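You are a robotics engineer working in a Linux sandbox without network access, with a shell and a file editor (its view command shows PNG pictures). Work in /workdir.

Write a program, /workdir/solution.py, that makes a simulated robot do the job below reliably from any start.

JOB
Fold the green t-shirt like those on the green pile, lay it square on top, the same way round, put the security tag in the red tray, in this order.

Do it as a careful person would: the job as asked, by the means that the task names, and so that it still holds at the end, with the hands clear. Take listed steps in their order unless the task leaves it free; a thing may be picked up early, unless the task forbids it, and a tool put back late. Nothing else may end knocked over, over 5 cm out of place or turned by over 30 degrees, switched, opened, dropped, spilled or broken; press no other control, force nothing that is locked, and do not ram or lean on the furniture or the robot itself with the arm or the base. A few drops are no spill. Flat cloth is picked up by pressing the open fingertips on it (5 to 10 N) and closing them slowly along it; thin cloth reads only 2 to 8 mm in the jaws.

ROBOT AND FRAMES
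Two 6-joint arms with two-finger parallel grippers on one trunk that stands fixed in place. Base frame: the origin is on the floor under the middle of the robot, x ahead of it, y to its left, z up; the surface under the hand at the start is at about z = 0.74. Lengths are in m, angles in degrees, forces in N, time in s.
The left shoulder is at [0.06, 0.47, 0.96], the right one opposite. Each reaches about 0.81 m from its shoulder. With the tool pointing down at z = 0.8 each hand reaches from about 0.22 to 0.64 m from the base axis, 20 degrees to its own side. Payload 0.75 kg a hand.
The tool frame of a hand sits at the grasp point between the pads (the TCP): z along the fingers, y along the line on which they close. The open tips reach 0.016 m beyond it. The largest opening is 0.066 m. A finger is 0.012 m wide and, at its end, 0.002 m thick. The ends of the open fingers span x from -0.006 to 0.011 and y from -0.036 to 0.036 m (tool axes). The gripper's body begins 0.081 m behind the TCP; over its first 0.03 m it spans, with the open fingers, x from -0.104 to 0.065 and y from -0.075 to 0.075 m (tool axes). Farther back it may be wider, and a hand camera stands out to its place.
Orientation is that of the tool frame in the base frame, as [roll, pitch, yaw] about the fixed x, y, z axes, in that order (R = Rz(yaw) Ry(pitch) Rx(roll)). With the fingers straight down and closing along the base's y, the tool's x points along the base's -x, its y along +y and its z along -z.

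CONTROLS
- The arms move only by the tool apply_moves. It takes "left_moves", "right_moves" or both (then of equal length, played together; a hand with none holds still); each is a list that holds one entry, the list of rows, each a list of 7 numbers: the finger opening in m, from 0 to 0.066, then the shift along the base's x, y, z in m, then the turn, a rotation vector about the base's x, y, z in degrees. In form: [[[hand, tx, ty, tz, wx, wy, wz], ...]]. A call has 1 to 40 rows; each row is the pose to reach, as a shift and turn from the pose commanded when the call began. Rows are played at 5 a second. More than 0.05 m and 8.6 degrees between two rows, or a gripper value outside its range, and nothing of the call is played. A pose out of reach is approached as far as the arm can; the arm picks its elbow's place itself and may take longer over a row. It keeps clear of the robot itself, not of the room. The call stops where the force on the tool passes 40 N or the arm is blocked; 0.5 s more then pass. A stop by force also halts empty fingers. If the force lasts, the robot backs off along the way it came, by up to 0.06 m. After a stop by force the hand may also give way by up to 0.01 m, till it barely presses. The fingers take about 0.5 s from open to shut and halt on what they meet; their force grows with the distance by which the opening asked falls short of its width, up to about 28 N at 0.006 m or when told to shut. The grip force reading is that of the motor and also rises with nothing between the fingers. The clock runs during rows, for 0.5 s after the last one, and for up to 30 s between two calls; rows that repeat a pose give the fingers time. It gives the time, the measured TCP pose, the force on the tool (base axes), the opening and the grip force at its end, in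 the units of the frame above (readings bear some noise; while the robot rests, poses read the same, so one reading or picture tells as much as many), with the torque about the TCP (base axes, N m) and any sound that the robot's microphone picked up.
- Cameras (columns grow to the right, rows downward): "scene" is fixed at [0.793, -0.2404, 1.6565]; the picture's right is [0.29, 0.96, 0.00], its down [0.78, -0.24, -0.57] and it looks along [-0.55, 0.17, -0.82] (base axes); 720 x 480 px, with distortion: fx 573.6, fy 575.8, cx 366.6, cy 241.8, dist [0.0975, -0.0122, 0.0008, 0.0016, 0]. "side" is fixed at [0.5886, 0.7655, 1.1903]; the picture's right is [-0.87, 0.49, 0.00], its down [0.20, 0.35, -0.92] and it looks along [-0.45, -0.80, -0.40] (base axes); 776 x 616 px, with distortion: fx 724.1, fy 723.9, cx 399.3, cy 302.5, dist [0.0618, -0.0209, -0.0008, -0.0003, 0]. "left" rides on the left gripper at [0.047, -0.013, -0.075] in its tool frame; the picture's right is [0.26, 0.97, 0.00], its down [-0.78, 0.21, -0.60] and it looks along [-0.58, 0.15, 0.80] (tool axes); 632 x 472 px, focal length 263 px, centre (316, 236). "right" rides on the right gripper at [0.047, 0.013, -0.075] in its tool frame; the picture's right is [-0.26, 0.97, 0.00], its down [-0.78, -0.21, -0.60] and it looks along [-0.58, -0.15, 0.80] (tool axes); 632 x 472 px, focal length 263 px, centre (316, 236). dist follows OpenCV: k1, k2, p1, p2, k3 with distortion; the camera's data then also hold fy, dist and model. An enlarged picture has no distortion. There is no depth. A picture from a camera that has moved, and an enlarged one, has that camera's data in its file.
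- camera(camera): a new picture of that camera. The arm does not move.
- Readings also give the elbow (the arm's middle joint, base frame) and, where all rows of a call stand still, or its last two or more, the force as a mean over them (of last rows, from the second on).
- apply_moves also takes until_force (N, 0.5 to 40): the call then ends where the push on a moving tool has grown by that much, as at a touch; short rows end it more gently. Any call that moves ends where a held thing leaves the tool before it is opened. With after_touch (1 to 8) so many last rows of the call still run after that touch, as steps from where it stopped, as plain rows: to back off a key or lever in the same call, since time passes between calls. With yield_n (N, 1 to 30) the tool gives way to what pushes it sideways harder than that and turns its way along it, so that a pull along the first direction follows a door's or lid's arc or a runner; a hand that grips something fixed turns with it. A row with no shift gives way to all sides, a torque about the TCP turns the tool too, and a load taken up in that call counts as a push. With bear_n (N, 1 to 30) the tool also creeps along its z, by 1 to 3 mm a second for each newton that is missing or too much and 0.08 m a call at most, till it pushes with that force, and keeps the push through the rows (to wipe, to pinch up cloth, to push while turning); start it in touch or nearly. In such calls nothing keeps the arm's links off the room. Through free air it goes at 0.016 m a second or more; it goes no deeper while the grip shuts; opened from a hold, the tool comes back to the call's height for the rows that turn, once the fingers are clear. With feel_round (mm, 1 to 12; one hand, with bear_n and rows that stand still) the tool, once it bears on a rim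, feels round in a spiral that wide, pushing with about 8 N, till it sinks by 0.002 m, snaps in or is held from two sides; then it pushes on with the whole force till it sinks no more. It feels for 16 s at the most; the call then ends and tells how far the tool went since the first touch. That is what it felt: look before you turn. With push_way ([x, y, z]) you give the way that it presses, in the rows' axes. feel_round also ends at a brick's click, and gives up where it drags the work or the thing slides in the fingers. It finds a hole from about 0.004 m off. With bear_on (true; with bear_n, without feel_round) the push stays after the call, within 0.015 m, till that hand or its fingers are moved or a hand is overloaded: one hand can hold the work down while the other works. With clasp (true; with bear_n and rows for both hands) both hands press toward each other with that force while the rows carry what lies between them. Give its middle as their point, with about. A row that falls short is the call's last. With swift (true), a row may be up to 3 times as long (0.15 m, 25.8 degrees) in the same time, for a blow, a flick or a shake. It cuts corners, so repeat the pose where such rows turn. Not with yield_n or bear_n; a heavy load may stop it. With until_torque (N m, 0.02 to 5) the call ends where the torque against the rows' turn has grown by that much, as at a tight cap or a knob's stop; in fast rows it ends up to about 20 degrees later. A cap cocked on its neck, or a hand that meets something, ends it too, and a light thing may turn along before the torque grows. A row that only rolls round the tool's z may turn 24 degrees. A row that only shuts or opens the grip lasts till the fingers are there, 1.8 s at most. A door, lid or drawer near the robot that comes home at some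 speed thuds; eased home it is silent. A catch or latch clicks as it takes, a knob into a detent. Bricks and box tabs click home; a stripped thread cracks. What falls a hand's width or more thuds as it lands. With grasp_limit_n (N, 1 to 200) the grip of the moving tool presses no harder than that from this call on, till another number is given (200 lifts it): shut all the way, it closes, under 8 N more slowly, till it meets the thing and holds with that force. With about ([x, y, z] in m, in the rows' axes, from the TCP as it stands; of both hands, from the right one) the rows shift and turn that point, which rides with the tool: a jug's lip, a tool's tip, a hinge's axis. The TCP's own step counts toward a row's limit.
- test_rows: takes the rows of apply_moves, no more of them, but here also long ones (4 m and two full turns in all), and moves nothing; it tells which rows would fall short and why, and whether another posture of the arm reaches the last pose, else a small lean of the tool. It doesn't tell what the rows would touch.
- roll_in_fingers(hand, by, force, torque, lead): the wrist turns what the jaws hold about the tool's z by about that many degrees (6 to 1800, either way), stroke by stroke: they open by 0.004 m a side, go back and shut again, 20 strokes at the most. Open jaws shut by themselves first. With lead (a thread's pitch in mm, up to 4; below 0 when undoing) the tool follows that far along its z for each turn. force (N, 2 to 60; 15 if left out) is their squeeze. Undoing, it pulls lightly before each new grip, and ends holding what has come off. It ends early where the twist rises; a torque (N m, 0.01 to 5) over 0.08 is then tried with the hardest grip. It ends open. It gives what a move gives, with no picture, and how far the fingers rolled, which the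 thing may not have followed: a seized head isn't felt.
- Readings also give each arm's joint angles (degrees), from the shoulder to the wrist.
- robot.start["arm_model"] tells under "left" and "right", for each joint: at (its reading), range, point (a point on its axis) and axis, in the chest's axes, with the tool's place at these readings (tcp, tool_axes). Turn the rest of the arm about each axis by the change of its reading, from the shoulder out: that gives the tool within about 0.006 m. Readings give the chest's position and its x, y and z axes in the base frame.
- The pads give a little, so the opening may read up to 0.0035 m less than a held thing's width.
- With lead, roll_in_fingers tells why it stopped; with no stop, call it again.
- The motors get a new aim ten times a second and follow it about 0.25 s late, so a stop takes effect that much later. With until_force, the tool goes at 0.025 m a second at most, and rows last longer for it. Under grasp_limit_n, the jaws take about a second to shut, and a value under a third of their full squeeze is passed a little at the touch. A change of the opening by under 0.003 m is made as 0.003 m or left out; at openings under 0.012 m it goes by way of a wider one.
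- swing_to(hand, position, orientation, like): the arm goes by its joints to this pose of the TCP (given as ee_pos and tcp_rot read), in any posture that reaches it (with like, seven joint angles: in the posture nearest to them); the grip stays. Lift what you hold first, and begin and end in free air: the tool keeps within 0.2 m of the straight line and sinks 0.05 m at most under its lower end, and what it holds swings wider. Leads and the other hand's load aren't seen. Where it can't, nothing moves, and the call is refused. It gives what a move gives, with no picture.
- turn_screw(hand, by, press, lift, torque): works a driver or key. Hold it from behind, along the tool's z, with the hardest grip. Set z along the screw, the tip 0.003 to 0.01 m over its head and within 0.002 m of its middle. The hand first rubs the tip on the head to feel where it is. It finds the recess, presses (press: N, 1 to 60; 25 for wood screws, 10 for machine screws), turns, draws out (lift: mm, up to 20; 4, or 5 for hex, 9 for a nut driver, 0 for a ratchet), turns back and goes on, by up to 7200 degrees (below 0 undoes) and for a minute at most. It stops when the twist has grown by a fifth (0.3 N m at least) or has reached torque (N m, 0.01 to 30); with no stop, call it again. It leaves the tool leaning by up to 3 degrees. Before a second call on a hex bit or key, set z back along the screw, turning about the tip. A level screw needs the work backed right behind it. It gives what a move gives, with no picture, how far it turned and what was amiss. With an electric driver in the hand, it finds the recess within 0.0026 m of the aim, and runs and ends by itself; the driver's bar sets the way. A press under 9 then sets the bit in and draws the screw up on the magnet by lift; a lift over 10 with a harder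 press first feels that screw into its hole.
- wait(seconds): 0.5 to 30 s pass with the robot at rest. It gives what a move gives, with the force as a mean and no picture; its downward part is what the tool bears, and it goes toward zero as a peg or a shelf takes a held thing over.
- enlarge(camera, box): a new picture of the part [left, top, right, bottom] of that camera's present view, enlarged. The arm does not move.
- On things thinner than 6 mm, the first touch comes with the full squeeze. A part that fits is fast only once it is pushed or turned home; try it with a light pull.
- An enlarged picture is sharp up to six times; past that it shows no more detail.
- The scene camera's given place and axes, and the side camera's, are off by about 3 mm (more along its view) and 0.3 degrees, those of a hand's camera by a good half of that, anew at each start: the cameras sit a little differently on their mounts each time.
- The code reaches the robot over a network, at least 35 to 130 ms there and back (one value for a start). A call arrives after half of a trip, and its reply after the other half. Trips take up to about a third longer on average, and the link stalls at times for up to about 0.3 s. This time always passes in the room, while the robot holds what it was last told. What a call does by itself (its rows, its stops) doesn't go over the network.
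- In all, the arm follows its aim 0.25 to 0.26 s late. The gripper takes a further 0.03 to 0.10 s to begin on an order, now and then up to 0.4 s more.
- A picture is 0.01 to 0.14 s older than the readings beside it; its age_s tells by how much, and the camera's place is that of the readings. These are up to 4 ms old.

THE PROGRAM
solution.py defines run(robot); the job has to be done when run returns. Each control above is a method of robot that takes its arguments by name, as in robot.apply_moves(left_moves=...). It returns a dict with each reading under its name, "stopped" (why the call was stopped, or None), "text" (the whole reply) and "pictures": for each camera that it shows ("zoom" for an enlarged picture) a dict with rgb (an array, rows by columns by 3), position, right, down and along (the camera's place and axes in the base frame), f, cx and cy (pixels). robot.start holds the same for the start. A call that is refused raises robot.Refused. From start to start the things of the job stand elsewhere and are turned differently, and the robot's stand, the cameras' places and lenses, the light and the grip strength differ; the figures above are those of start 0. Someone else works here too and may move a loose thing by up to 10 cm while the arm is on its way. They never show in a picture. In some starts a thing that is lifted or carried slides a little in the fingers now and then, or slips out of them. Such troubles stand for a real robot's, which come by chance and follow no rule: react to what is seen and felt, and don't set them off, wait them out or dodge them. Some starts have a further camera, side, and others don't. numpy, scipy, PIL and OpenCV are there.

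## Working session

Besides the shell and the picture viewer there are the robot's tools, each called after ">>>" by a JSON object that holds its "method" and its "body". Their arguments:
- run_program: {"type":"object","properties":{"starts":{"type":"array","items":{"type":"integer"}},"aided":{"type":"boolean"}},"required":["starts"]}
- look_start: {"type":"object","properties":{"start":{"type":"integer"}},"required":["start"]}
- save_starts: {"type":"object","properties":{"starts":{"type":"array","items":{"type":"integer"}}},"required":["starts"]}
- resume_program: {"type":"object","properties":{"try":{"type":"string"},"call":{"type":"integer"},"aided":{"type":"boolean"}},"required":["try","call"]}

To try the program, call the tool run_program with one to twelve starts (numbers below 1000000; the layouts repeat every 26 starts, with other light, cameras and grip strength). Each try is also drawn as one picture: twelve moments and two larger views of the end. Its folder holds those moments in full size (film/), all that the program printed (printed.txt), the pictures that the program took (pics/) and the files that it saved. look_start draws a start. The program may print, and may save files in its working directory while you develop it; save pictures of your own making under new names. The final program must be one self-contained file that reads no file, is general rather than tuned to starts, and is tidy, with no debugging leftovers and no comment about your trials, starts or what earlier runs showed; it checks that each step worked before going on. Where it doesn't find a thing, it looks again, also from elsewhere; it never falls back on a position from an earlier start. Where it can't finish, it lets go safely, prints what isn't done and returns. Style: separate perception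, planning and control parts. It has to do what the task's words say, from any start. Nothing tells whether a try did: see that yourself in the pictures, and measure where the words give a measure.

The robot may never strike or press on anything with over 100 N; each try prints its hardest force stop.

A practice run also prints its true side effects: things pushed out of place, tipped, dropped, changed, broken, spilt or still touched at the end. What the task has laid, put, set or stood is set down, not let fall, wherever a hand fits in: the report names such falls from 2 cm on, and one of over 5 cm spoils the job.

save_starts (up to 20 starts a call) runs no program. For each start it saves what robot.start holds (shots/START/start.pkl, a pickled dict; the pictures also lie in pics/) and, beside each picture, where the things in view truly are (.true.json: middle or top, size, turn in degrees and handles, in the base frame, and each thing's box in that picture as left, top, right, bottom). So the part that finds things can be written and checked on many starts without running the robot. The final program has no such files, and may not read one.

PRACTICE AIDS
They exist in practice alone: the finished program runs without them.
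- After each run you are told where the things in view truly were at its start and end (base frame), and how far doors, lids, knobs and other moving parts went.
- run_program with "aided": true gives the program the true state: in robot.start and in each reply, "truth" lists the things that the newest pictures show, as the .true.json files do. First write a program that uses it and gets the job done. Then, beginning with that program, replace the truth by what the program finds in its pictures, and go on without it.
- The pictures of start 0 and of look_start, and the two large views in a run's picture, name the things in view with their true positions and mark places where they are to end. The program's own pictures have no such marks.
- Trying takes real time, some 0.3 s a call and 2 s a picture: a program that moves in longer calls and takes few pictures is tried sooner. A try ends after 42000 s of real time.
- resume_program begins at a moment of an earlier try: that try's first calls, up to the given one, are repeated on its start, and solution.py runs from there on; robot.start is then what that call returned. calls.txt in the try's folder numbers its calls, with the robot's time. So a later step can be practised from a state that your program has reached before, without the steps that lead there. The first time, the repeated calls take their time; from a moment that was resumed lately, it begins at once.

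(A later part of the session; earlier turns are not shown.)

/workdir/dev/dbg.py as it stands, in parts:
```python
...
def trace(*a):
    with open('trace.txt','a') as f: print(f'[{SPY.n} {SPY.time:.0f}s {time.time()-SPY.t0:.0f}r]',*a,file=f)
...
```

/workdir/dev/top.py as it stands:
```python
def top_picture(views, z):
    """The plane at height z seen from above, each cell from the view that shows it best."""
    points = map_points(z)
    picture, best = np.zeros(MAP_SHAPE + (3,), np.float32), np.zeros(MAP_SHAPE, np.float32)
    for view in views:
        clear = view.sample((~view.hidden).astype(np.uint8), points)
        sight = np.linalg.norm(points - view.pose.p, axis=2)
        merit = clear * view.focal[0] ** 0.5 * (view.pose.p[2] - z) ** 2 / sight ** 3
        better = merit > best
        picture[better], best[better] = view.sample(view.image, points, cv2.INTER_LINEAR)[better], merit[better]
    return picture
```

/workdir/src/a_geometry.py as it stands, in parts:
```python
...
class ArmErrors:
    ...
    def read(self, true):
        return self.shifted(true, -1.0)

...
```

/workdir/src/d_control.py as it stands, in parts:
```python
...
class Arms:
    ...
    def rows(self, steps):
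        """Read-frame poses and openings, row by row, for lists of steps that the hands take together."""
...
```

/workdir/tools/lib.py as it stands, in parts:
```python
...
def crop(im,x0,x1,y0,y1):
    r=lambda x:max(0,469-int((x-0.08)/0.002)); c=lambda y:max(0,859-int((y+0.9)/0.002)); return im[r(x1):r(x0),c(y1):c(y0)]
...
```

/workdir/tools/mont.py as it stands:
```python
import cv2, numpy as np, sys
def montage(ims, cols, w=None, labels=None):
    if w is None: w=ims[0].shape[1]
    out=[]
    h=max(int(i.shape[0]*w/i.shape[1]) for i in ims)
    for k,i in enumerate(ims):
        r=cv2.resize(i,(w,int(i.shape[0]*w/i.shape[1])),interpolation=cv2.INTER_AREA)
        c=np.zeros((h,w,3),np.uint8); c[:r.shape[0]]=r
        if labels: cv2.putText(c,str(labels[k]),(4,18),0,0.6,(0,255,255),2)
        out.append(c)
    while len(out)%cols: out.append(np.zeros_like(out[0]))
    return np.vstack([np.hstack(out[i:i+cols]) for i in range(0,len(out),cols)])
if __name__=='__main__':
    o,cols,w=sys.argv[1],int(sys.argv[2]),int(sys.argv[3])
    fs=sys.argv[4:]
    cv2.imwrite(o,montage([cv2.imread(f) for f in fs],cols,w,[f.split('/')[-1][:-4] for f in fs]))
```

```bash
cd /workdir && for s in 0 8 12; do echo == $s; timeout 500 python3 tools/mock.py $s 2>&1 | tail -6 | cut -c1-220; grep -A8 '== side' /tmp/mock/$s/trace.txt | grep -E 'pinch |variant' | cut -c1-200; done
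```

```text
== 0
ok 344.0000000000003
[85 107s 18r] pinch left [0.593 0.245 0.74 ] -0 5 right [0.279 0.16  0.74 ] 90 25
== 8
reach side left [ 0.6  -0.03  0.86] [(3, -3)]
reach half right [ 0.56 -0.18  1.12] [(3, -3)]
ok 344.8000000000002
[83 112s 16r] pinch left [0.611 0.245 0.74 ] -0 5 right [0.297 0.16  0.74 ] 90 30
== 12
reach half right [ 0.56 -0.18  1.13] [(3, -3)]
ok 350.2000000000003
[83 113s 16r] pinch left [0.593 0.245 0.74 ] -0 5 right [0.342 0.164 0.74 ] 55 35
```

>>> {"method": "run_program", "body": {"starts": [234,236,237,238,239,242,244,245,246,249,250,254], "aided": true}}

```text
start 234: the program ran to its end; ended at 756 s after 455 calls; force stops 0; side effects: none; picture: runs/030_start234/film.png
truly, at the start (base frame, m): green t-shirt middle [0.485, 0.009, 0.768], its own corners (two of the hem, then the upper outer ends) [[0.538, -0.048, 0.742], [0.448, -0.013, 0.741], [0.547, 0.069, 0.741], [0.531, 0.026, 0.777]], the middle of its top edge [0.521, 0.035, 0.769], 22% lying open; security tag middle [0.309, -0.448, 0.751], turned 12.0 degrees; red tray top [0.339, 0.314, 0.744], turned 105.0 degrees; red tray middle [0.339, 0.314, 0.755], turned -75.0 degrees; folded green t-shirt middle [0.516, -0.397, 0.792], turned -78.0 degrees; folded green t-shirt middle [0.523, -0.399, 0.771], turned -77.0 degrees; folded green t-shirt middle [0.527, -0.391, 0.75], turned -79.0 degrees
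truly, at the end (base frame, m): green t-shirt middle [0.628, 0.022, 0.75], its own corners (two of the hem, then the upper outer ends) [[0.519, -0.115, 0.748], [0.665, -0.158, 0.746], [0.783, -0.014, 0.741], [0.439, 0.181, 0.746]], the middle of its top edge [0.701, 0.187, 0.745], 72% lying open; security tag middle [0.293, -0.493, 0.751], turned 12.0 degrees; red tray top [0.341, 0.314, 0.744], turned 105.0 degrees; folded green t-shirt middle [0.516, -0.397, 0.792], turned -78.0 degrees; folded green t-shirt middle [0.523, -0.399, 0.771], turned -77.0 degrees; red tray middle [0.341, 0.314, 0.755], turned -75.0 degrees; folded green t-shirt middle [0.527, -0.391, 0.75], turned -79.0 degrees
Stopped: the shirt is out of reach
Not done: fold the shirt; lay it square on the pile; put the tag in the tray

start 236: the program ran to its end; ended at 494 s after 324 calls; force stops 0; side effects: gt tee on the floor; picture: runs/030_start236/film.png
truly, at the start (base frame, m): green t-shirt middle [0.466, -0.165, 0.768], its own corners (two of the hem, then the upper outer ends) [[0.532, -0.205, 0.742], [0.437, -0.196, 0.741], [0.51, -0.089, 0.741], [0.506, -0.135, 0.776]], the middle of its top edge [0.494, -0.13, 0.769], 22% lying open; security tag middle [0.322, -0.432, 0.751], turned 81.0 degrees; red tray top [0.49, 0.141, 0.744], turned 120.0 degrees; red tray middle [0.49, 0.141, 0.755], turned -60.0 degrees; folded green t-shirt middle [0.567, -0.529, 0.792], turned -106.0 degrees; folded green t-shirt middle [0.567, -0.541, 0.771], turned -105.0 degrees; folded green t-shirt middle [0.574, -0.535, 0.75], turned -107.0 degrees
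truly, at the end (base frame, m): green t-shirt middle [0.243, -0.037, 0.047], its own corners (two of the hem, then the upper outer ends) [[0.238, -0.107, 0.008], [0.262, 0.034, 0.005], [0.149, 0.019, 0.059], [0.12, -0.105, 0.06]], the middle of its top edge [0.216, -0.016, 0.099], 18% lying open; security tag middle [0.315, -0.591, 0.751], turned 82.0 degrees; red tray top [0.49, 0.141, 0.744], turned 120.0 degrees
Stopped: the shirt is not to be seen
Not done: fold the shirt; lay it square on the pile; put the tag in the tray

start 237: the program ran to its end; ended at 2514 s after 1372 calls; force stops 0; side effects: none; picture: runs/030_start237/film.png
truly, at the start (base frame, m): green t-shirt middle [0.411, -0.118, 0.768], its own corners (two of the hem, then the upper outer ends) [[0.479, -0.155, 0.742], [0.383, -0.15, 0.741], [0.453, -0.041, 0.741], [0.45, -0.087, 0.776]], the middle of its top edge [0.438, -0.082, 0.769], 22% lying open; security tag middle [0.325, -0.407, 0.751], turned 148.0 degrees; red tray top [0.354, 0.108, 0.744], turned 69.0 degrees; red tray middle [0.354, 0.108, 0.755], turned -111.0 degrees; folded green t-shirt middle [0.504, -0.589, 0.792], turned -76.0 degrees; folded green t-shirt middle [0.51, -0.592, 0.771], turned -74.0 degrees; folded green t-shirt middle [0.514, -0.583, 0.75], turned -77.0 degrees
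truly, at the end (base frame, m): green t-shirt middle [0.464, -0.002, 0.75], its own corners (two of the hem, then the upper outer ends) [[0.263, 0.011, 0.777], [0.262, 0.0, 0.752], [0.571, -0.007, 0.762], [0.575, 0.022, 0.762]], the middle of its top edge [0.656, 0.013, 0.742], 41% lying open; security tag middle [0.29, -0.629, 0.751], turned 148.0 degrees; red tray top [0.355, 0.108, 0.748], turned 70.0 degrees
Stopped: the shirt does not lie as a strip
Not done: fold the shirt; lay it square on the pile; put the tag in the tray

start 238: the program ran to its end; ended at 1107 s after 687 calls; force stops 0; side effects: none; picture: runs/030_start238/film.png
truly, at the start (base frame, m): green t-shirt middle [0.431, -0.163, 0.768], its own corners (two of the hem, then the upper outer ends) [[0.469, -0.231, 0.742], [0.391, -0.175, 0.741], [0.507, -0.12, 0.741], [0.481, -0.157, 0.777]], the middle of its top edge [0.473, -0.147, 0.769], 22% lying open; security tag middle [0.274, -0.598, 0.751], turned 174.0 degrees; red tray top [0.476, 0.201, 0.744], turned 64.0 degrees; folded green t-shirt middle [0.489, -0.501, 0.792], turned -76.0 degrees; folded green t-shirt middle [0.495, -0.504, 0.771], turned -75.0 degrees; folded green t-shirt middle [0.499, -0.495, 0.75], turned -77.0 degrees; red tray middle [0.476, 0.201, 0.755], turned -116.0 degrees
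truly, at the end (base frame, m): green t-shirt middle [0.517, -0.036, 0.749], its own corners (two of the hem, then the upper outer ends) [[0.516, -0.086, 0.755], [0.625, 0.16, 0.757], [0.337, 0.102, 0.745], [0.494, -0.194, 0.762]], the middle of its top edge [0.379, -0.127, 0.742], 60% lying open; security tag middle [0.274, -0.598, 0.751], turned 174.0 degrees; red tray top [0.479, 0.197, 0.744], turned 64.0 degrees
Stopped: the shirt did not spread
Not done: fold the shirt; lay it square on the pile; put the tag in the tray

start 239: the program ran to its end; ended at 1623 s after 922 calls; force stops 1, the hardest at 56 N; side effects: none; picture: runs/030_start239/film.png
truly, at the start (base frame, m): green t-shirt middle [0.514, -0.091, 0.768], its own corners (two of the hem, then the upper outer ends) [[0.576, -0.138, 0.742], [0.482, -0.119, 0.741], [0.565, -0.021, 0.741], [0.557, -0.066, 0.776]], the middle of its top edge [0.545, -0.06, 0.769], 22% lying open; security tag middle [0.303, -0.31, 0.751], turned -161.0 degrees; red tray top [0.417, 0.186, 0.744], turned 83.0 degrees; red tray middle [0.417, 0.186, 0.755], turned -97.0 degrees; folded green t-shirt middle [0.561, -0.52, 0.792], turned -102.0 degrees; folded green t-shirt middle [0.563, -0.534, 0.771], turned -101.0 degrees; folded green t-shirt middle [0.569, -0.527, 0.75], turned -104.0 degrees
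truly, at the end (base frame, m): green t-shirt middle [0.51, 0.036, 0.75], its own corners (two of the hem, then the upper outer ends) [[0.319, -0.027, 0.763], [0.361, 0.025, 0.753], [0.624, 0.115, 0.76], [0.627, 0.054, 0.769]], the middle of its top edge [0.691, 0.071, 0.742], 41% lying open; security tag middle [0.286, -0.525, 0.751], turned -161.0 degrees; red tray top [0.423, 0.181, 0.744], turned 83.0 degrees
Stopped: the shirt does not lie as a strip
Not done: fold the shirt; lay it square on the pile; put the tag in the tray

start 242: the program ran to its end; ended at 2019 s after 1171 calls; force stops 0; side effects: none; picture: runs/030_start242/film.png
truly, at the start (base frame, m): green t-shirt middle [0.489, 0.224, 0.768], its own corners (two of the hem, then the upper outer ends) [[0.527, 0.156, 0.742], [0.449, 0.212, 0.741], [0.565, 0.268, 0.741], [0.539, 0.23, 0.776]], the middle of its top edge [0.531, 0.24, 0.769], 22% lying open; security tag middle [0.478, -0.378, 0.751], turned -50.0 degrees; red tray top [0.498, 0.406, 0.744], turned 112.0 degrees; red tray middle [0.498, 0.406, 0.755], turned -68.0 degrees; folded green t-shirt middle [0.531, -0.17, 0.792], turned -99.0 degrees; folded green t-shirt middle [0.533, -0.183, 0.771], turned -98.0 degrees; folded green t-shirt middle [0.539, -0.179, 0.75], turned -100.0 degrees
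truly, at the end (base frame, m): green t-shirt middle [0.529, 0.02, 0.75], its own corners (two of the hem, then the upper outer ends) [[0.329, -0.023, 0.761], [0.328, 0.02, 0.761], [0.645, 0.01, 0.755], [0.624, 0.06, 0.779]], the middle of its top edge [0.714, 0.019, 0.742], 41% lying open; security tag middle [0.333, -0.499, 0.751], turned -51.0 degrees; red tray top [0.498, 0.406, 0.744], turned 112.0 degrees; folded green t-shirt middle [0.536, -0.178, 0.792], turned -100.0 degrees; folded green t-shirt middle [0.539, -0.191, 0.771], turned -98.0 degrees; red tray middle [0.498, 0.406, 0.755], turned -68.0 degrees; folded green t-shirt middle [0.545, -0.186, 0.75], turned -101.0 degrees
Stopped: the shirt does not lie as a strip
Not done: fold the shirt; lay it square on the pile; put the tag in the tray

start 244: the program ran to its end; ended at 1714 s after 992 calls; force stops 0; side effects: none; picture: runs/030_start244/film.png
truly, at the start (base frame, m): green t-shirt middle [0.393, 0.035, 0.768], its own corners (two of the hem, then the upper outer ends) [[0.451, -0.017, 0.742], [0.359, 0.01, 0.741], [0.45, 0.101, 0.741], [0.438, 0.057, 0.777]], the middle of its top edge [0.427, 0.064, 0.769], 22% lying open; security tag middle [0.298, -0.203, 0.751], turned 24.0 degrees; red tray top [0.419, 0.318, 0.744], turned 60.0 degrees; red tray middle [0.419, 0.318, 0.755], turned -120.0 degrees; folded green t-shirt middle [0.503, -0.312, 0.792], turned -69.0 degrees; folded green t-shirt middle [0.509, -0.319, 0.771], turned -68.0 degrees; folded green t-shirt middle [0.513, -0.31, 0.75], turned -71.0 degrees
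truly, at the end (base frame, m): green t-shirt middle [0.507, 0.037, 0.751], its own corners (two of the hem, then the upper outer ends) [[0.339, 0.022, 0.788], [0.325, 0.032, 0.76], [0.582, 0.073, 0.761], [0.607, 0.037, 0.778]], the middle of its top edge [0.696, 0.051, 0.742], 39% lying open; security tag middle [0.295, -0.473, 0.751], turned 24.0 degrees; red tray top [0.42, 0.316, 0.744], turned 60.0 degrees; folded green t-shirt middle [0.504, -0.313, 0.792], turned -70.0 degrees; folded green t-shirt middle [0.51, -0.321, 0.771], turned -69.0 degrees; red tray middle [0.42, 0.316, 0.755], turned -120.0 degrees; folded green t-shirt middle [0.513, -0.311, 0.75], turned -71.0 degrees
Stopped: the shirt does not lie as a strip
Not done: fold the shirt; lay it square on the pile; put the tag in the tray

start 245: the program ran to its end; ended at 1058 s after 603 calls; force stops 0; side effects: none; picture: runs/030_start245/film.png
truly, at the start (base frame, m): green t-shirt middle [0.515, -0.09, 0.768], its own corners (two of the hem, then the upper outer ends) [[0.562, -0.152, 0.742], [0.476, -0.108, 0.741], [0.584, -0.037, 0.741], [0.563, -0.078, 0.777]], the middle of its top edge [0.554, -0.069, 0.769], 22% lying open; security tag middle [0.329, -0.282, 0.751], turned -108.0 degrees; red tray top [0.39, 0.236, 0.744], turned 113.0 degrees; red tray middle [0.39, 0.236, 0.755], turned -67.0 degrees
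truly, at the end (base frame, m): green t-shirt middle [0.525, -0.008, 0.752], its own corners (two of the hem, then the upper outer ends) [[0.372, 0.007, 0.76], [0.322, 0.017, 0.757], [0.644, 0.023, 0.754], [0.612, -0.056, 0.756]], the middle of its top edge [0.713, 0.0, 0.742], 37% lying open; security tag middle [0.308, -0.419, 0.751], turned -107.0 degrees; red tray top [0.391, 0.235, 0.744], turned 113.0 degrees; red tray middle [0.391, 0.235, 0.755], turned -67.0 degrees; folded green t-shirt middle [0.622, -0.377, 0.792], turned -73.0 degrees
Stopped: the shirt does not lie as a strip
Not done: fold the shirt; lay it square on the pile; put the tag in the tray

start 246: the program ran to its end; ended at 501 s after 306 calls; force stops 0; side effects: none; picture: runs/030_start246/film.png
truly, at the start (base frame, m): green t-shirt middle [0.549, 0.164, 0.768], its own corners (two of the hem, then the upper outer ends) [[0.62, 0.132, 0.742], [0.524, 0.13, 0.741], [0.584, 0.244, 0.741], [0.586, 0.198, 0.776]], the middle of its top edge [0.573, 0.201, 0.769], 22% lying open; security tag middle [0.458, -0.169, 0.751], turned 28.0 degrees; red tray top [0.464, 0.42, 0.744], turned 76.0 degrees; red tray middle [0.464, 0.42, 0.755], turned -104.0 degrees; folded green t-shirt middle [0.554, -0.339, 0.792], turned -72.0 degrees; folded green t-shirt middle [0.56, -0.345, 0.771], turned -71.0 degrees; folded green t-shirt middle [0.563, -0.335, 0.75], turned -74.0 degrees
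truly, at the end (base frame, m): green t-shirt middle [0.517, -0.343, 0.822], its own corners (two of the hem, then the upper outer ends) [[0.526, -0.263, 0.804], [0.571, -0.363, 0.806], [0.572, -0.289, 0.803], [0.562, -0.343, 0.808]], the middle of its top edge [0.647, -0.3, 0.804], 27% lying open; security tag middle [0.463, 0.419, 0.755], turned 30.0 degrees; red tray top [0.464, 0.42, 0.744], turned 76.0 degrees; red tray middle [0.464, 0.42, 0.755], turned -104.0 degrees; folded green t-shirt middle [0.55, -0.341, 0.792], turned -71.0 degrees; folded green t-shirt middle [0.551, -0.346, 0.771], turned -68.0 degrees; folded green t-shirt middle [0.554, -0.337, 0.75], turned -70.0 degrees

start 249: the program ran to its end; ended at 1603 s after 973 calls; force stops 0; side effects: none; picture: runs/030_start249/film.png
truly, at the start (base frame, m): green t-shirt middle [0.604, -0.102, 0.768], its own corners (two of the hem, then the upper outer ends) [[0.662, -0.154, 0.742], [0.57, -0.126, 0.741], [0.662, -0.036, 0.741], [0.649, -0.08, 0.776]], the middle of its top edge [0.638, -0.073, 0.769], 22% lying open; security tag middle [0.506, -0.375, 0.751], turned -74.0 degrees; red tray top [0.475, 0.246, 0.744], turned 72.0 degrees; red tray middle [0.475, 0.246, 0.755], turned -108.0 degrees
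truly, at the end (base frame, m): green t-shirt middle [0.575, -0.575, 0.817], its own corners (two of the hem, then the upper outer ends) [[0.64, -0.579, 0.805], [0.566, -0.655, 0.806], [0.62, -0.651, 0.809], [0.638, -0.612, 0.803]], the middle of its top edge [0.687, -0.637, 0.801], 29% lying open; security tag middle [0.467, 0.246, 0.755], turned -73.0 degrees; red tray top [0.471, 0.247, 0.744], turned 72.0 degrees; red tray middle [0.471, 0.247, 0.755], turned -108.0 degrees; folded green t-shirt middle [0.581, -0.589, 0.792], turned -114.0 degrees; folded green t-shirt middle [0.581, -0.591, 0.771], turned -112.0 degrees; folded green t-shirt middle [0.586, -0.584, 0.75], turned -113.0 degrees

start 250: the program ran to its end; ended at 1119 s after 654 calls; force stops 0; side effects: none; picture: runs/030_start250/film.png
truly, at the start (base frame, m): green t-shirt middle [0.461, 0.154, 0.768], its own corners (two of the hem, then the upper outer ends) [[0.509, 0.093, 0.742], [0.423, 0.135, 0.741], [0.528, 0.209, 0.741], [0.509, 0.167, 0.777]], the middle of its top edge [0.499, 0.176, 0.769], 22% lying open; security tag middle [0.35, -0.375, 0.751], turned 173.0 degrees; red tray top [0.382, 0.363, 0.744], turned 63.0 degrees; folded green t-shirt middle [0.422, -0.182, 0.792], turned -101.0 degrees; folded green t-shirt middle [0.424, -0.197, 0.771], turned -100.0 degrees; folded green t-shirt middle [0.43, -0.19, 0.75], turned -103.0 degrees; red tray middle [0.382, 0.363, 0.755], turned -117.0 degrees
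truly, at the end (base frame, m): green t-shirt middle [0.498, 0.0, 0.75], its own corners (two of the hem, then the upper outer ends) [[0.306, -0.026, 0.761], [0.298, 0.037, 0.759], [0.597, -0.011, 0.756], [0.561, -0.038, 0.764]], the middle of its top edge [0.688, 0.019, 0.742], 43% lying open; security tag middle [0.31, -0.512, 0.751], turned 174.0 degrees; red tray top [0.383, 0.359, 0.744], turned 63.0 degrees; red tray middle [0.383, 0.359, 0.755], turned -117.0 degrees; folded green t-shirt middle [0.428, -0.184, 0.792], turned -103.0 degrees; folded green t-shirt middle [0.429, -0.199, 0.771], turned -102.0 degrees; folded green t-shirt middle [0.435, -0.192, 0.75], turned -104.0 degrees
Stopped: the shirt does not lie as a strip
Not done: fold the shirt; lay it square on the pile; put the tag in the tray

start 254: the program ran to its end; ended at 1528 s after 886 calls; force stops 0; side effects: none; picture: runs/030_start254/film.png
truly, at the start (base frame, m): green t-shirt middle [0.509, 0.153, 0.768], its own corners (two of the hem, then the upper outer ends) [[0.574, 0.109, 0.742], [0.479, 0.124, 0.741], [0.557, 0.226, 0.741], [0.551, 0.18, 0.776]], the middle of its top edge [0.539, 0.186, 0.769], 22% lying open; security tag middle [0.408, -0.153, 0.751], turned 160.0 degrees; red tray top [0.377, 0.383, 0.744], turned 60.0 degrees; red tray middle [0.377, 0.383, 0.755], turned -120.0 degrees; folded green t-shirt middle [0.633, -0.2, 0.792], turned -98.0 degrees; folded green t-shirt middle [0.635, -0.213, 0.771], turned -97.0 degrees; folded green t-shirt middle [0.641, -0.21, 0.75], turned -100.0 degrees
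truly, at the end (base frame, m): green t-shirt middle [0.49, 0.008, 0.751], its own corners (two of the hem, then the upper outer ends) [[0.284, 0.008, 0.768], [0.299, 0.02, 0.75], [0.622, -0.016, 0.757], [0.576, 0.019, 0.763]], the middle of its top edge [0.679, 0.02, 0.742], 40% lying open; security tag middle [0.311, -0.409, 0.751], turned 160.0 degrees; red tray top [0.377, 0.38, 0.744], turned 60.0 degrees; red tray middle [0.377, 0.38, 0.755], turned -120.0 degrees
Stopped: the shirt does not lie as a strip
Not done: fold the shirt; lay it square on the pile; put the tag in the tray
```

```bash
cd /workdir; for d in runs/030_*; do echo "$d $(grep -m1 variant $d/trace.txt | cut -d']' -f2-)"; grep -E '==|LETGO' $d/trace.txt | sed -E 's/^\[[^]]*\] //; s/== //; s/LETGO.*Trouble: /!/' | cut -c1-40 | tr '\n' ',' | cut -c1-420; echo; done; grep -h ' strip ' runs/030_start250/trace.txt | head -3 | cut -c1-250; cat tools/story.py
```

```text
runs/030_start234  variant [0.275, 90.0, 0.013]
tray,tag,stretch,flat,side,half,!the shirt does not lie as a strip,half,!the shirt does not lie as a strip,half,!the shirt does not lie as a strip,!the shirt does not lie as a strip,stretch,fetch,!a hand fell short of its pose,stretch,LETGO ow 4 (left hand): the held thing l,flat,stretch,fetch,stretch,fetch,stretch,fetch,stretch,fetch,flat,stretch,fetch,!the shirt is out of reach,!the shirt is out of reach,flat,LETGO

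runs/030_start236  variant [0.275, 90.0, 0.013]
tray,tag,stretch,fetch,flat,flat,side,half,!the shirt does not lie as a strip,half,!the shirt does not lie as a strip,half,!the shirt does not lie as a strip,!the shirt does not lie as a strip,tray,stretch,fetch,!the shirt is not to be seen,!the shirt is not to be seen,back,tray,!the shirt is not to be seen,

runs/030_start237  variant [0.305, 55.0, 0.011]
tray,tag,stretch,flat,side,half,!the shirt does not lie as a strip,half,!the shirt does not lie as a strip,half,!the shirt does not lie as a strip,!the shirt does not lie as a strip,tray,stretch,flat,stretch,stretch,fetch,stretch,fetch,stretch,stretch,fetch,flat,stretch,fetch,stretch,!the shirt did not spread,flat,side,half,!the shirt does not lie as a strip,half,!the shirt does not lie as a strip,half,!the shirt doe

runs/030_start238  variant [0.275, 90.0, 0.013]
tray,stretch,fetch,flat,side,half,!the shirt does not lie as a strip,half,!the shirt does not lie as a strip,half,!the shirt does not lie as a strip,!the shirt does not lie as a strip,tray,stretch,fetch,!a hand fell short of its pose,stretch,stretch,fetch,stretch,fetch,flat,side,half,!the shirt does not lie as a strip,half,!the shirt does not lie as a strip,half,!the shirt does not lie as a strip,!the shirt does not 

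runs/030_start239  variant [0.305, 55.0, 0.011]
tray,tag,stretch,flat,side,half,!the shirt does not lie as a strip,half,LETGO at 56 N (the readings are from aft,half,!the shirt does not lie as a strip,!the shirt does not lie as a strip,stretch,stretch,stretch,fetch,stretch,stretch,stretch,flat,side,half,!the shirt does not lie as a strip,half,!the shirt does not lie as a strip,half,!the shirt does not lie as a strip,!the shirt does not lie as a strip,stretch,fetch

runs/030_start242  variant [0.305, 55.0, 0.011]
tag,stretch,flat,side,half,!the shirt does not lie as a strip,half,!the shirt does not lie as a strip,half,!the shirt does not lie as a strip,!the shirt does not lie as a strip,stretch,fetch,stretch,stretch,stretch,fetch,stretch,flat,stretch,fetch,flat,stretch,stretch,!the shirt did not spread,stretch,stretch,flat,flat,flat,flat,stretch,stretch,flat,!the shirt did not spread,flat,flat,flat,flat,stretch,flat,side,half

runs/030_start244  variant [0.305, 55.0, 0.011]
tray,tag,stretch,flat,flat,side,half,!the shirt does not lie as a strip,half,!the shirt does not lie as a strip,half,!the shirt does not lie as a strip,!the shirt does not lie as a strip,stretch,fetch,flat,stretch,stretch,stretch,flat,stretch,fetch,flat,side,half,!the shirt does not lie as a strip,half,!the shirt does not lie as a strip,half,!the shirt does not lie as a strip,!the shirt does not lie as a strip,stretc

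runs/030_start245  variant [0.305, 55.0, 0.011]
tray,tag,stretch,fetch,flat,side,half,!the shirt does not lie as a strip,half,!the shirt does not lie as a strip,half,!the shirt does not lie as a strip,!the shirt does not lie as a strip,stretch,stretch,stretch,stretch,fetch,!the shirt is out of reach,stretch,flat,stretch,fetch,flat,side,half,!the shirt does not lie as a strip,half,!the shirt does not lie as a strip,half,!the shirt does not lie as a strip,!the shirt

runs/030_start246  variant [0.305, 55.0, 0.011]
tag,stretch,flat,side,half,turn,drape,square,back,tag,tag,

runs/030_start249  variant [0.275, 90.0, 0.013]
tray,tag,stretch,fetch,flat,side,half,!the shirt does not lie as a strip,half,!the shirt does not lie as a strip,half,!the shirt does not lie as a strip,!the shirt does not lie as a strip,tray,stretch,fetch,!the shirt could not be pinched,stretch,stretch,fetch,stretch,stretch,fetch,flat,stretch,!the shirt could not be pinched,stretch,fetch,!the shirt is out of reach,!the shirt is out of reach,tray,stretch,flat,stretc

runs/030_start250  variant [0.305, 55.0, 0.011]
tray,tag,stretch,flat,flat,flat,side,half,!the shirt does not lie as a strip,half,!the shirt does not lie as a strip,half,!the shirt does not lie as a strip,!the shirt does not lie as a strip,stretch,fetch,!a hand fell short of its pose,stretch,flat,flat,side,half,!the shirt does not lie as a strip,half,!the shirt does not lie as a strip,half,!the shirt does not lie as a strip,!the shirt does not lie as a strip,stret

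runs/030_start254  variant [0.305, 55.0, 0.011]
tray,tag,stretch,flat,flat,side,half,!the shirt does not lie as a strip,half,!the shirt does not lie as a strip,half,!the shirt does not lie as a strip,!the shirt does not lie as a strip,stretch,stretch,fetch,flat,stretch,fetch,!the shirt is out of reach,flat,stretch,stretch,flat,stretch,stretch,fetch,stretch,stretch,flat,stretch,!the shirt did not spread,stretch,flat,side,half,!the shirt does not lie as a strip,half

[192 322s 2426r] strip [0.703 0.03  5.635] [0.166 0.162 0.155 0.151 0.149 0.141 0.132 0.122 0.112]
[199 328s 2432r] strip [0.699 0.029 5.577] [0.166 0.161 0.155 0.153 0.148 0.142 0.135 0.123 0.11 ]
[206 334s 2438r] strip [0.7   0.03  5.821] [0.169 0.163 0.154 0.152 0.146 0.14  0.133 0.124 0.109]
"""story.py RUN_startS[,..] w count: top views before the lay in unaided tries (uncalibrated single views)"""
import sys; exec(open('/workdir/tools/lib.py').read())
w=int(sys.argv[2]); cnt=int(sys.argv[3]); ims=[];lab=[]
for d in sum([bystart(f'/workdir/runs/{r}'+('' if 'start' in r else '_*')) for r in sys.argv[1].split(',')],[]):
    got=[]
    for f in sorted(glob.glob(d+'/pics/*_left.json')):
        j=json.load(open(f)); n=int(f.split('/')[-1][:3])
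        if n>40 and j['position'][2]>1.12 and glob.glob(d+f'/pics/{n+1:03d}_right.png') and (glob.glob(d+f'/pics/{n+4:03d}_right.png') or glob.glob(d+f'/pics/{n+5:03d}_right.png')) and (not got or n-got[-1].n>5):
            v=load_pics(d,n,n)[0]
            sp=v.on_plane(np.argwhere(v.classes[::4,::4]==GREEN)[:,::-1]*4.0,0.745) if (v.classes[::4,::4]==GREEN).any() else np.zeros((0,2))
            if (sp[:,1]>0.03).sum()>150: got.append(v)
    got=([None]*cnt+got)[-cnt:]
    for v in got:
        g=(np.indices((w,w)).transpose(1,2,0)-w/2)*-0.56/w; Pp=np.dstack([g+[0.49,0.05],np.full((w,w),0.745)])
        ims.append(bgr(v.sample(v.image,Pp,cv2.INTER_LINEAR)).copy() if v else np.zeros((w,w,3),np.uint8)); lab.append(d.split('start')[-1]+' '+str(v and v.n))
save(ims,lab,cnt,w)
```

```bash
cd /workdir && ls runs/030_start250 | head -40 | tr '\n' ' '; cat tools/seq.py | head -20; cat tools/lib.py | head -50; for d in runs/030_*; do echo "$d $(grep -m1 variant $d/trace.txt | cut -d']' -f2- | cut -c17-22) $(grep -m1 -h ' strip ' $d/trace.txt | cut -d']' -f3)"; done
```

```text
calls.txt film film.png m033_start.pkl m033_start.png m084_stretch1.pkl m084_stretch1.png m099_stretch.pkl m099_stretch.png m113_flat.pkl m113_flat.png m127_flat.pkl m127_flat.png m141_flat.pkl m141_flat.png m157_side.pkl m157_side.png m166_side.pkl m166_side.png m181_side.pkl m181_side.png m192_side.pkl m192_side.png m199_half.pkl m199_half.png m206_half.pkl m206_half.png m214_half.pkl m214_half.png m224_fetch.pkl m224_fetch.png m258_fetch.pkl m258_fetch.png m267_stretch1.pkl m267_stretch1.png m282_stretch.pkl m282_stretch.png m296_flat.pkl m296_flat.png m311_flat.pkl """seq.py run[,run] [w] [tags] : one row of top views per start"""
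import sys; exec(open('/workdir/tools/lib.py').read())
import fnmatch
w=int(sys.argv[2]) if len(sys.argv)>2 else 170; tags=sys.argv[3].split(',') if len(sys.argv)>3 else ['*']
rows=[]
for d in sum([bystart(f'/workdir/runs/{r}'+('' if 'start' in r else '_*')) for r in sys.argv[1].split(',')],[]):
    tr=open(d+'/trace.txt').read(); y0=float(tr.split('place [')[1].split()[1]); pl=[float(x) for x in tr.split('pile [')[1].split(']')[0].split()]; row=[]
    for f in sorted(glob.glob(d+'/m*.png')):
        tag=f.split('/')[-1][5:-4]
        if tag=='start' or not any(fnmatch.fnmatch(tag,t) for t in tags): continue
        im=cv2.imread(f); im=crop(im,pl[0]-.2,pl[0]+.2,pl[1]-.2,pl[1]+.2) if 'pile' in tag else crop(im,0.2,0.78,y0-0.29,y0+0.29)
        im=cv2.resize(im,(w,w),interpolation=cv2.INTER_AREA); cv2.putText(im,d.split('start')[-1]+' '+f.split('/')[-1][1:-4],(2,12),0,0.4,(0,0,200),1); row.append(im)
    if row: rows.append(row)
n=min(max(map(len,rows)),1900//w); out=[]
for r in rows:
    for k in range(0,len(r),n): out.append(np.hstack(r[k:k+n]+[np.zeros((w,w,3),np.uint8)]*(n-len(r[k:k+n]))))
cv2.imwrite('/workdir/view/a.png',np.vstack(out))
import glob,sys,pickle,json
sys.path.insert(0,'/workdir/tools')
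from mont import montage
for _f in sorted(glob.glob('/workdir/src/*.py')): exec(compile(open(_f).read(),_f,'exec'))
exec(open('/workdir/dev/top.py').read())
np.set_printoptions(precision=3,suppress=True,linewidth=200)
def bgr(img): return np.clip(img[:,:,::-1]*225,0,255).astype(np.uint8)
def upright(m): return np.ascontiguousarray(m[::-1,::-1])   # robot at the bottom, its left on the left
def px(p): c=cells_of(p); return (int(round(MAP_SHAPE[1]-1-c[1])),int(round(MAP_SHAPE[0]-1-c[0])))
class _R:
    def __init__(s,start): s.start=start
def load_survey(d):
    rec,T=pickle.load(open(d+'/survey.pkl','rb')); st=int(d.split('start')[-1]); s0=pickle.load(open(f'/workdir/shots/{st%26}/start.pkl','rb'))
    cal=Calibration(); eyes=Eyes(_R(s0),None,cal)
    views=[View(n,p,Pose(*r) if r else None) for n,p,r in rec]
    eyes.learn_fingers(views); return views,cal,eyes,T
def load_shot(f):
    rec,t=pickle.load(open(f,'rb')); views=[]
    for name,jpg,hid,pose,focal,centre,dist in rec:
        v=View.__new__(View); v.name=name; v.image=cv2.imdecode(jpg,1).astype(np.float32)/200; v.pose=v.given=Pose(*pose); v.focal,v.centre,v.dist=focal,centre,dist
        v.classes=colour_classes(cv2.GaussianBlur(v.image,(0,0),0.7),9); v.hidden=np.zeros(v.classes.shape,bool)
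        v.hide(np.unpackbits(hid)[:v.classes.size].reshape(v.classes.shape)>0); views.append(v)
    return views,t
def true_things(st):
    T={}
    for f in glob.glob(f'/workdir/shots/{st%26}/pics/*.true.json'):
        for t in json.load(open(f))['things']:
            if 'centre' in t and t['centre'][2]>=T.get(t['name'],t)['centre'][2]: T[t['name']]=t
    return T
def canvas(views,z=TABLE_Z+0.004): return upright(bgr(top_picture([v for v in views if v.name in HANDS] or views,z))).copy()
def draw(im,pts,col=(0,0,255),close=True): cv2.polylines(im,[np.array([px(p) for p in pts])],close,col,1)
def dot(im,p,col=(0,0,255)): cv2.circle(im,px(p[:2]),3,col,-1)
def crop(im,x0,x1,y0,y1):
    r=lambda x:max(0,469-int((x-0.08)/0.002)); c=lambda y:max(0,859-int((y+0.9)/0.002)); return im[r(x1):r(x0),c(y1):c(y0)]
def save(ims,lab,cols,w): cv2.imwrite('/workdir/view/a.png',montage(ims,cols,w,lab))
def bystart(pat): return sorted(glob.glob(pat),key=lambda d:(d.split('_start')[0],int(d.split('start')[1].split('/')[0]),d))
def load_pics(d,first=2,last=29):
    """Views of a try from its pics folder; the tool's pose is derived from the camera's."""
    s0=pickle.load(open('/workdir/shots/0/start.pkl','rb')); views=[]; mount={}
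    for h in HANDS:
        R=Rotation.from_euler('xyz',s0[h+'_tcp_rot'],degrees=True).as_matrix(); v=View(h,s0['pictures'][h]); mount[h]=(R.T@(v.given.p-s0[h+'_ee_pos']),R.T@v.given.R)
    for f in sorted(glob.glob(d+'/pics/*.png')):
        n,name=f.split('/')[-1][:-4].split('_',1)
        if not first<=int(n)<=last: continue
        pic=json.load(open(f[:-3]+'json')); pic['rgb']=cv2.imread(f)[:,:,::-1]; v=View(name,pic); v.n=int(n)
        if name in HANDS:
            R=Rotation.from_matrix(v.given.R@mount[name][1].T).as_matrix(); v.read=Pose(v.given.p-R@mount[name][0],R)
        views.append(v)
    return views
runs/030_start234  90.0,  [0.155 0.162 0.156 0.152 0.142 0.137 0.127 0.121 0.11 
runs/030_start236  90.0,  [0.18  0.145 0.15  0.152 0.146 0.142 0.134 0.117 0.104
runs/030_start237  55.0,  [0.176 0.158 0.149 0.15  0.145 0.136 0.129 0.121 0.111
runs/030_start238  90.0,  [0.162 0.146 0.144 0.134 0.129 0.12  0.11  0.1   0.091
runs/030_start239  55.0,  [0.163 0.154 0.151 0.148 0.145 0.139 0.131 0.128 0.111
runs/030_start242  55.0,  [0.167 0.161 0.156 0.151 0.147 0.141 0.137 0.124 0.117
runs/030_start244  55.0,  [0.163 0.153 0.151 0.145 0.142 0.135 0.128 0.119 0.108
runs/030_start245  55.0,  [0.161 0.151 0.147 0.139 0.136 0.13  0.123 0.119 0.108
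runs/030_start246  55.0,  [0.172 0.151 0.155 0.155 0.149 0.143 0.133 0.127 0.123
runs/030_start249  90.0,  [0.151 0.144 0.146 0.141 0.136 0.125 0.114 0.106 0.132
runs/030_start250  55.0,  [0.166 0.162 0.155 0.151 0.149 0.141 0.132 0.122 0.112
runs/030_start254  55.0,  [0.167 0.153 0.141 0.129 0.129 0.129 0.127 0.121 0.113
```

```bash
cd /workdir && cat > tools/first.py <<'E'
"""first.py RUN starts w : first-pass top views from the last flat to the end of the side folds"""
import sys; exec(open('/workdir/tools/lib.py').read())
w=int(sys.argv[3]); rows=[]; N=int(sys.argv[4]) if len(sys.argv)>4 else 5
for s in sys.argv[2].split(','):
    d=f'/workdir/runs/{sys.argv[1]}_start{s}'; tr=open(d+'/trace.txt').read(); y0=float(tr.split('place [')[1].split()[1])
    fs=sorted(glob.glob(d+'/m*.png'),key=lambda f:int(f.split('/m')[-1].split('_')[0])); i=next(k for k,f in enumerate(fs) if 'side' in f); j=next((k for k in range(i,len(fs)) if 'side' not in fs[k]),len(fs))
    row=[]
    for f in fs[i-1:j][:N]:
        im=cv2.resize(crop(cv2.imread(f),0.2,0.78,y0-0.29,y0+0.29),(w,w),interpolation=cv2.INTER_AREA); cv2.putText(im,s+' '+f.split('/')[-1][1:-4],(2,12),0,0.4,(0,0,200),1); row.append(im)
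    rows.append(np.hstack(row+[np.zeros((w,w,3),np.uint8)]*(N-len(row))))
cv2.imwrite('/workdir/view/a.png',np.vstack(rows))
E
python3 tools/first.py 030 234,237,238,246 290 5; awk '/== side/{f=1} /== half/{exit} f' runs/030_start237/trace.txt | cut -c1-330
```

```text
[108 168s 1231r] == side
[108 168s 1231r] reach 1 0.227
[111 172s 1234r] pinch left [0.593 0.217 0.74 ] -2 5 right [0.305 0.159 0.74 ] 55 30
[114 177s 1283r] pinched True l[0.593 0.214 0.747] w2.4/28 Fz9.3 r[0.306 0.164 0.745] w3.2/18 Fz10.0 
      own [0.258, -0.138, 0.746] [0.288, 0.166, 0.748] [0.611, 0.233, 0.751] [0.59, -0.154, 0.741] neck [0.676, 0.014, 0.742] open 0.93 top 0.766
[115 180s 1319r] carried l[ 0.588 -0.011  0.754] w2.4/28 Fz5.0 r[0.301 0.022 0.753] w3.2/18 Fz3.7 
      own [0.258, -0.153, 0.745] [0.282, 0.025, 0.754] [0.592, 0.013, 0.768] [0.59, -0.153, 0.741] neck [0.67, 0.018, 0.742] open 0.66 top 0.77
[123 190s 1387r] seen l[0.493 0.197 1.097] w66.0/0 Fz7.6 r[ 0.491 -0.173  1.1  ] w66.0/0 Fz7.3 
      own [0.266, -0.166, 0.745] [0.269, 0.016, 0.759] [0.596, -0.022, 0.77] [0.591, -0.153, 0.741] neck [0.668, 0.022, 0.742] open 0.67 top 0.772
[123 190s 1387r] fit [0.689 0.011 2.081] share 0.741
[123 190s 1387r] reach -1 0.192
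[126 194s 1390r] pinch right [ 0.562 -0.169  0.74 ] 2 5 left [ 0.306 -0.151  0.74 ] -55 25
[129 200s 1457r] pinched True l[ 0.308 -0.157  0.748] w2.8/22 Fz10.4 r[ 0.562 -0.165  0.743] w3.2/27 Fz8.7 
      own [0.285, -0.164, 0.741] [0.263, 0.004, 0.759] [0.59, -0.033, 0.77] [0.591, -0.16, 0.741] neck [0.659, 0.016, 0.742] open 0.66 top 0.772
[130 203s 1515r] carried l[ 0.3   -0.007  0.759] w2.8/23 Fz4.9 r[ 0.555 -0.011  0.762] w3.2/27 Fz2.7 
      own [0.287, -0.022, 0.749] [0.258, 0.024, 0.753] [0.582, -0.017, 0.76] [0.561, -0.039, 0.77] neck [0.655, 0.009, 0.742] open 0.4 top 0.804
[138 211s 1562r] seen l[0.488 0.203 1.098] w65.6/0 Fz7.4 r[ 0.492 -0.167  1.095] w66.0/0 Fz6.0 
      own [0.276, -0.015, 0.752] [0.263, 0.044, 0.76] [0.579, -0.018, 0.759] [0.584, -0.028, 0.78] neck [0.653, 0.008, 0.742] open 0.41 top 0.79
[138 211s 1562r] fit [0.671 0.006 3.62 ] share 0.467
```

View /workdir/view/a.png

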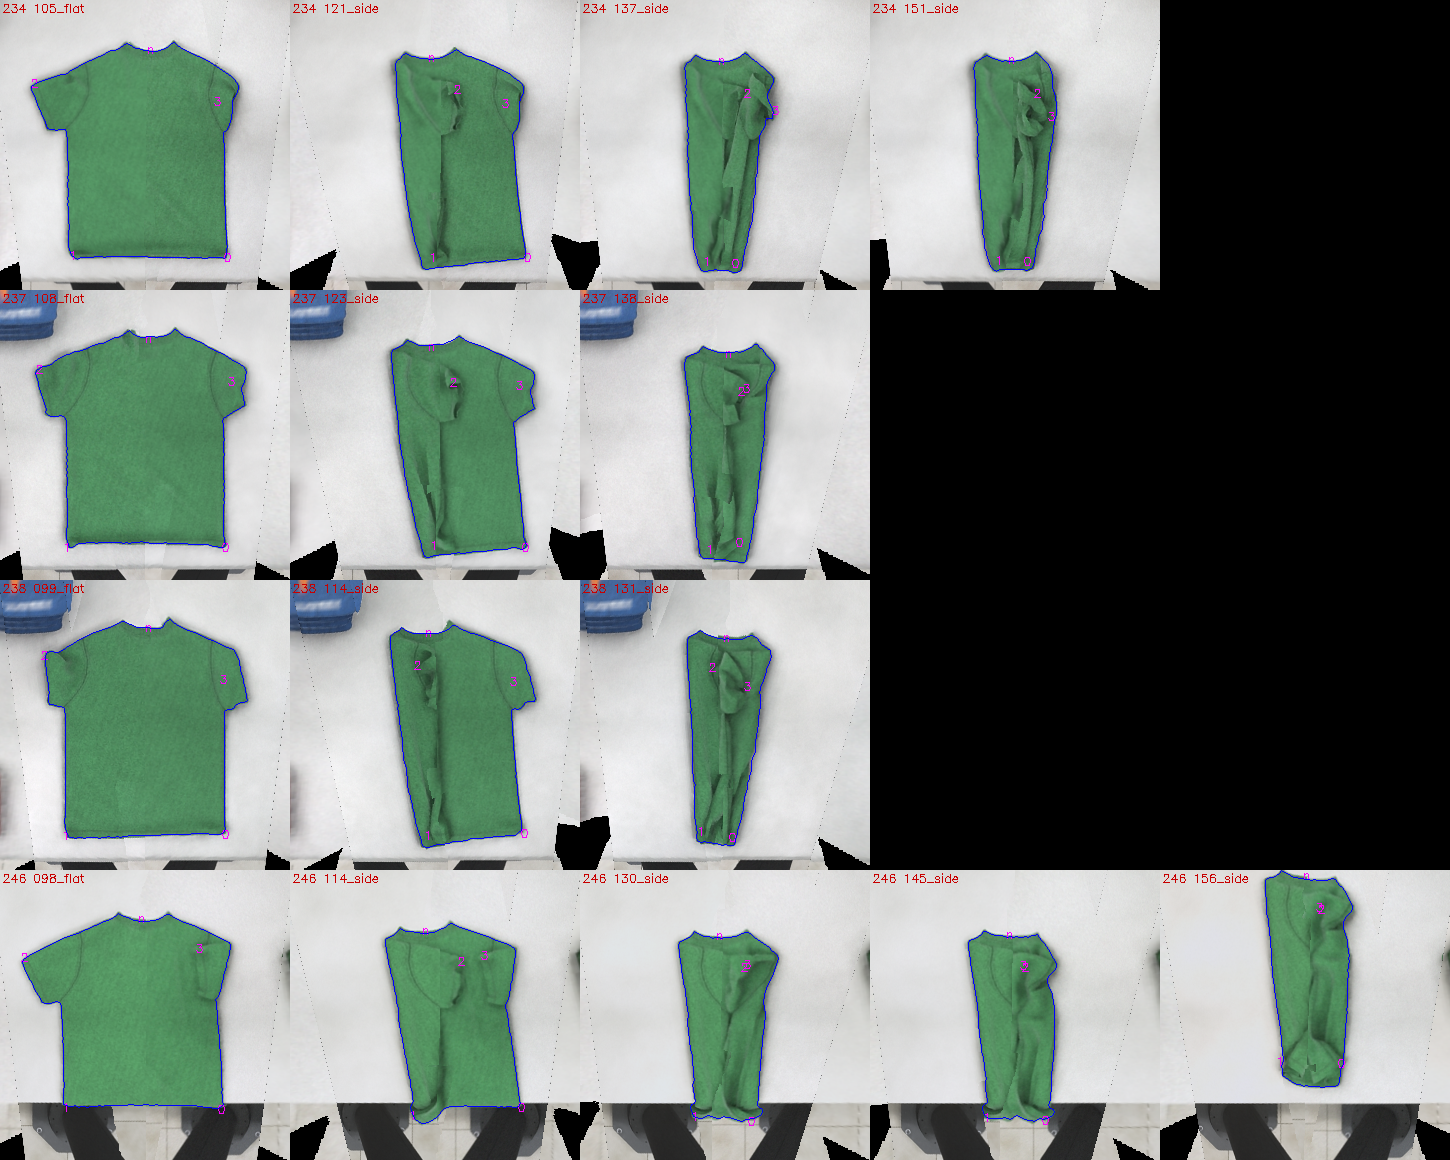

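```bash
cd /workdir && ls old; grep -n "SLEEVE, HEM\|HEM, SLEEVE\|for part in\|for low, high" -r old --include=*.py | grep -v "Part(" | cut -c1-170 | head -30; python3 tools/corn.py 030 2>&1 | tail -14 | cut -c1-200; cat tools/corn.py; python3 tools/onpile.py 030 ends 400
```

```text
pretidy
pretidy_solution.py
src009
src010
src011
src013
src020
src021
src022
src024
src026
src028
src029
old/src009/d_control.py:54:                for part in np.arange(1, count + 1) / count:
old/src009/d_control.py:70:                                 for part in np.arange(1, count + 1) / count]
old/src009/d_control.py:177:        self.must({p.hand: [Step(grip=part * opening) for part in (1, 1, 0.75, 0.5, 0.25, 0, 0)] for p in pinches},
old/src009/e_job.py:168:                 for part in (0.0, 0.25, 0.5, 0.75, 1.0)]
old/src021/d_control.py:54:                for part in np.arange(1, count + 1) / count:
old/src021/d_control.py:70:                                 for part in np.arange(1, count + 1) / count]
old/src021/e_job.py:339:        for part in (SLEEVE, HEM, ANYWHERE):
old/src021/c_plan.py:102:    for part in np.linspace(0.0, 1.0, 5):
old/src021/c_plan.py:134:                  for part in ((0.0, 0.33, 0.67, 1.0) if abs(lever) < width - 0.025 else ())]
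old/src021/c_plan.py:335:SLEEVE, HEM, ANYWHERE = (-0.22, 0.0, -0.12, 0.35), (-0.6, -0.3, -0.39, 0.8), (-0.6, 0.0, -0.2, 0.0)
old/src022/d_control.py:55:                for part in np.arange(1, count + 1) / count:
old/src022/d_control.py:71:                                 for part in np.arange(1, count + 1) / count]
old/src022/d_control.py:212:        stopped = self.arms.move({p.hand: [Step(grip=part * opening) for part in (1, 1, 0.75, 0.5, 0.25, 0, 0)] for p in pinches},
old/src022/e_job.py:342:        for part in (SLEEVE, HEM, ANYWHERE):
old/src022/c_plan.py:102:    for part in np.linspace(0.0, 1.0, 5):
old/src022/c_plan.py:134:                  for part in ((0.0, 0.33, 0.67, 1.0) if abs(lever) < width - 0.025 else ())]
old/src022/c_plan.py:335:SLEEVE, HEM, ANYWHERE = (-0.22, 0.0, -0.12, 0.35), (-0.6, -0.3, -0.39, 0.8), (-0.6, 0.0, -0.2, 0.0)
old/src020/d_control.py:54:                for part in np.arange(1, count + 1) / count:
old/src020/d_control.py:70:                                 for part in np.arange(1, count + 1) / count]
old/src020/d_control.py:179:        stopped = self.arms.move({p.hand: [Step(grip=part * opening) for part in (1, 1, 0.75, 0.5, 0.25, 0, 0)] for p in pinches},
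old/src020/e_job.py:277:        for part in (SLEEVE, HEM, ANYWHERE):
old/src020/c_plan.py:84:    for part in np.linspace(0.0, 1.0, 5):
old/src020/c_plan.py:268:SLEEVE, HEM, ANYWHERE = (-0.22, 0.0, -0.12, 0.35), (-0.6, -0.3, -0.39, 0.8), (-0.6, 0.0, -0.2, 0.0)
old/pretidy/d_control.py:55:                for part in np.arange(1, count + 1) / count:
old/pretidy/d_control.py:71:                                 for part in np.arange(1, count + 1) / count]
old/pretidy/d_control.py:218:        stopped = self.arms.move({p.hand: [Step(grip=part * opening) for part in (1, 1, 0.75, 0.5, 0.25, 0, 0)] for p in pinches},
old/pretidy/e_job.py:361:        for part in (SLEEVE, HEM, ANYWHERE):
old/pretidy/c_plan.py:103:    for part in np.linspace(0.0, 1.0, 5):
old/pretidy/c_plan.py:139:                  for part in ((0.0, 0.33, 0.67, 1.0) if abs(lever) < width - 0.025 else ())]
old/pretidy/c_plan.py:340:SLEEVE, HEM, ANYWHERE = (-0.22, 0.0, -0.12, 0.35), (-0.6, -0.3, -0.39, 0.8), (-0.6, 0.0, -0.2, 0.0)
246 strip -384,-54 -375,66 pack 228,180 -57,81 -42,-10 hands 153,61,223 157,-63,230 hang 130,64,83 160,-27,78 n 178,-6,12 laid 0,81 11,-27 n [103, 8]
249 strip -373,-16 -362,72 pack 218,169 -62,34 -41,-55 hands 151,68,217 156,-53,215 hang 150,35,59 147,-71,87 n 183,5,10 laid 46,42 13,-65 n [111, 19]
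"""corn.py RUN: hem corners (u,v mm) in the strip, at the half pinch, in the package, hanging, laid"""
import sys,re,glob,ast,numpy as np
def sf(p,f):
    c,s=np.cos(np.radians(f[2])),np.sin(np.radians(f[2])); d=np.array(p[:2])-f[:2]; return np.round(1000*np.array([c*d[0]+s*d[1],-s*d[0]+c*d[1]])).astype(int)
fl=lambda s:np.array(s.split(),float)
for d in sorted(glob.glob(f'/workdir/runs/{sys.argv[1]}_*'),key=lambda d:int(d.split('start')[-1])):
    T=open(d+'/trace.txt').read().replace('\n      own',' own')
    if 'JUDGE drape' not in T or 'HANG' not in T: continue
    own=lambda t,k,i=-1:[ast.literal_eval(x) for x in re.findall(r'\] '+k+r'.* own (\[.*?\]) (\[.*?\])',t)[i]]
    a=T.rsplit('== half',1)[0]; f=fl(re.findall(r'strip \[(.*?)\]',T)[-1]); o=[sf(p,f) for p in own(a,'seen')]
    b=T.split('== drape')[0]; g=fl(re.findall(r'box \[(.*?)\]',b)[-1]); q=[sf(p,g) for p in own(b,'seen')]; size=fl(re.findall(r'box \[.*?\] \[(.*?)\]',b)[-1])
    h=ast.literal_eval(re.search(r'HANG (\{.*\})',T)[1]); m=re.search(r'JUDGE drape.* neck (\[.*?\]) own (\[\[.*?\]\])',T); l=ast.literal_eval(m[2])
    s=lambda v:','.join(str(x) for x in v)
    print(d.split('start')[-1],'strip',s(o[0]),s(o[1]),'pack',s((1000*size).astype(int)),s(q[0]),s(q[1]),'hands',*map(s,h['hands']),'hang',s(h['own'][0]),s(h['own'][1]),'n',s(h['neck']),'laid',s(l[0]),s(l[1]),'n',m[1])
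```

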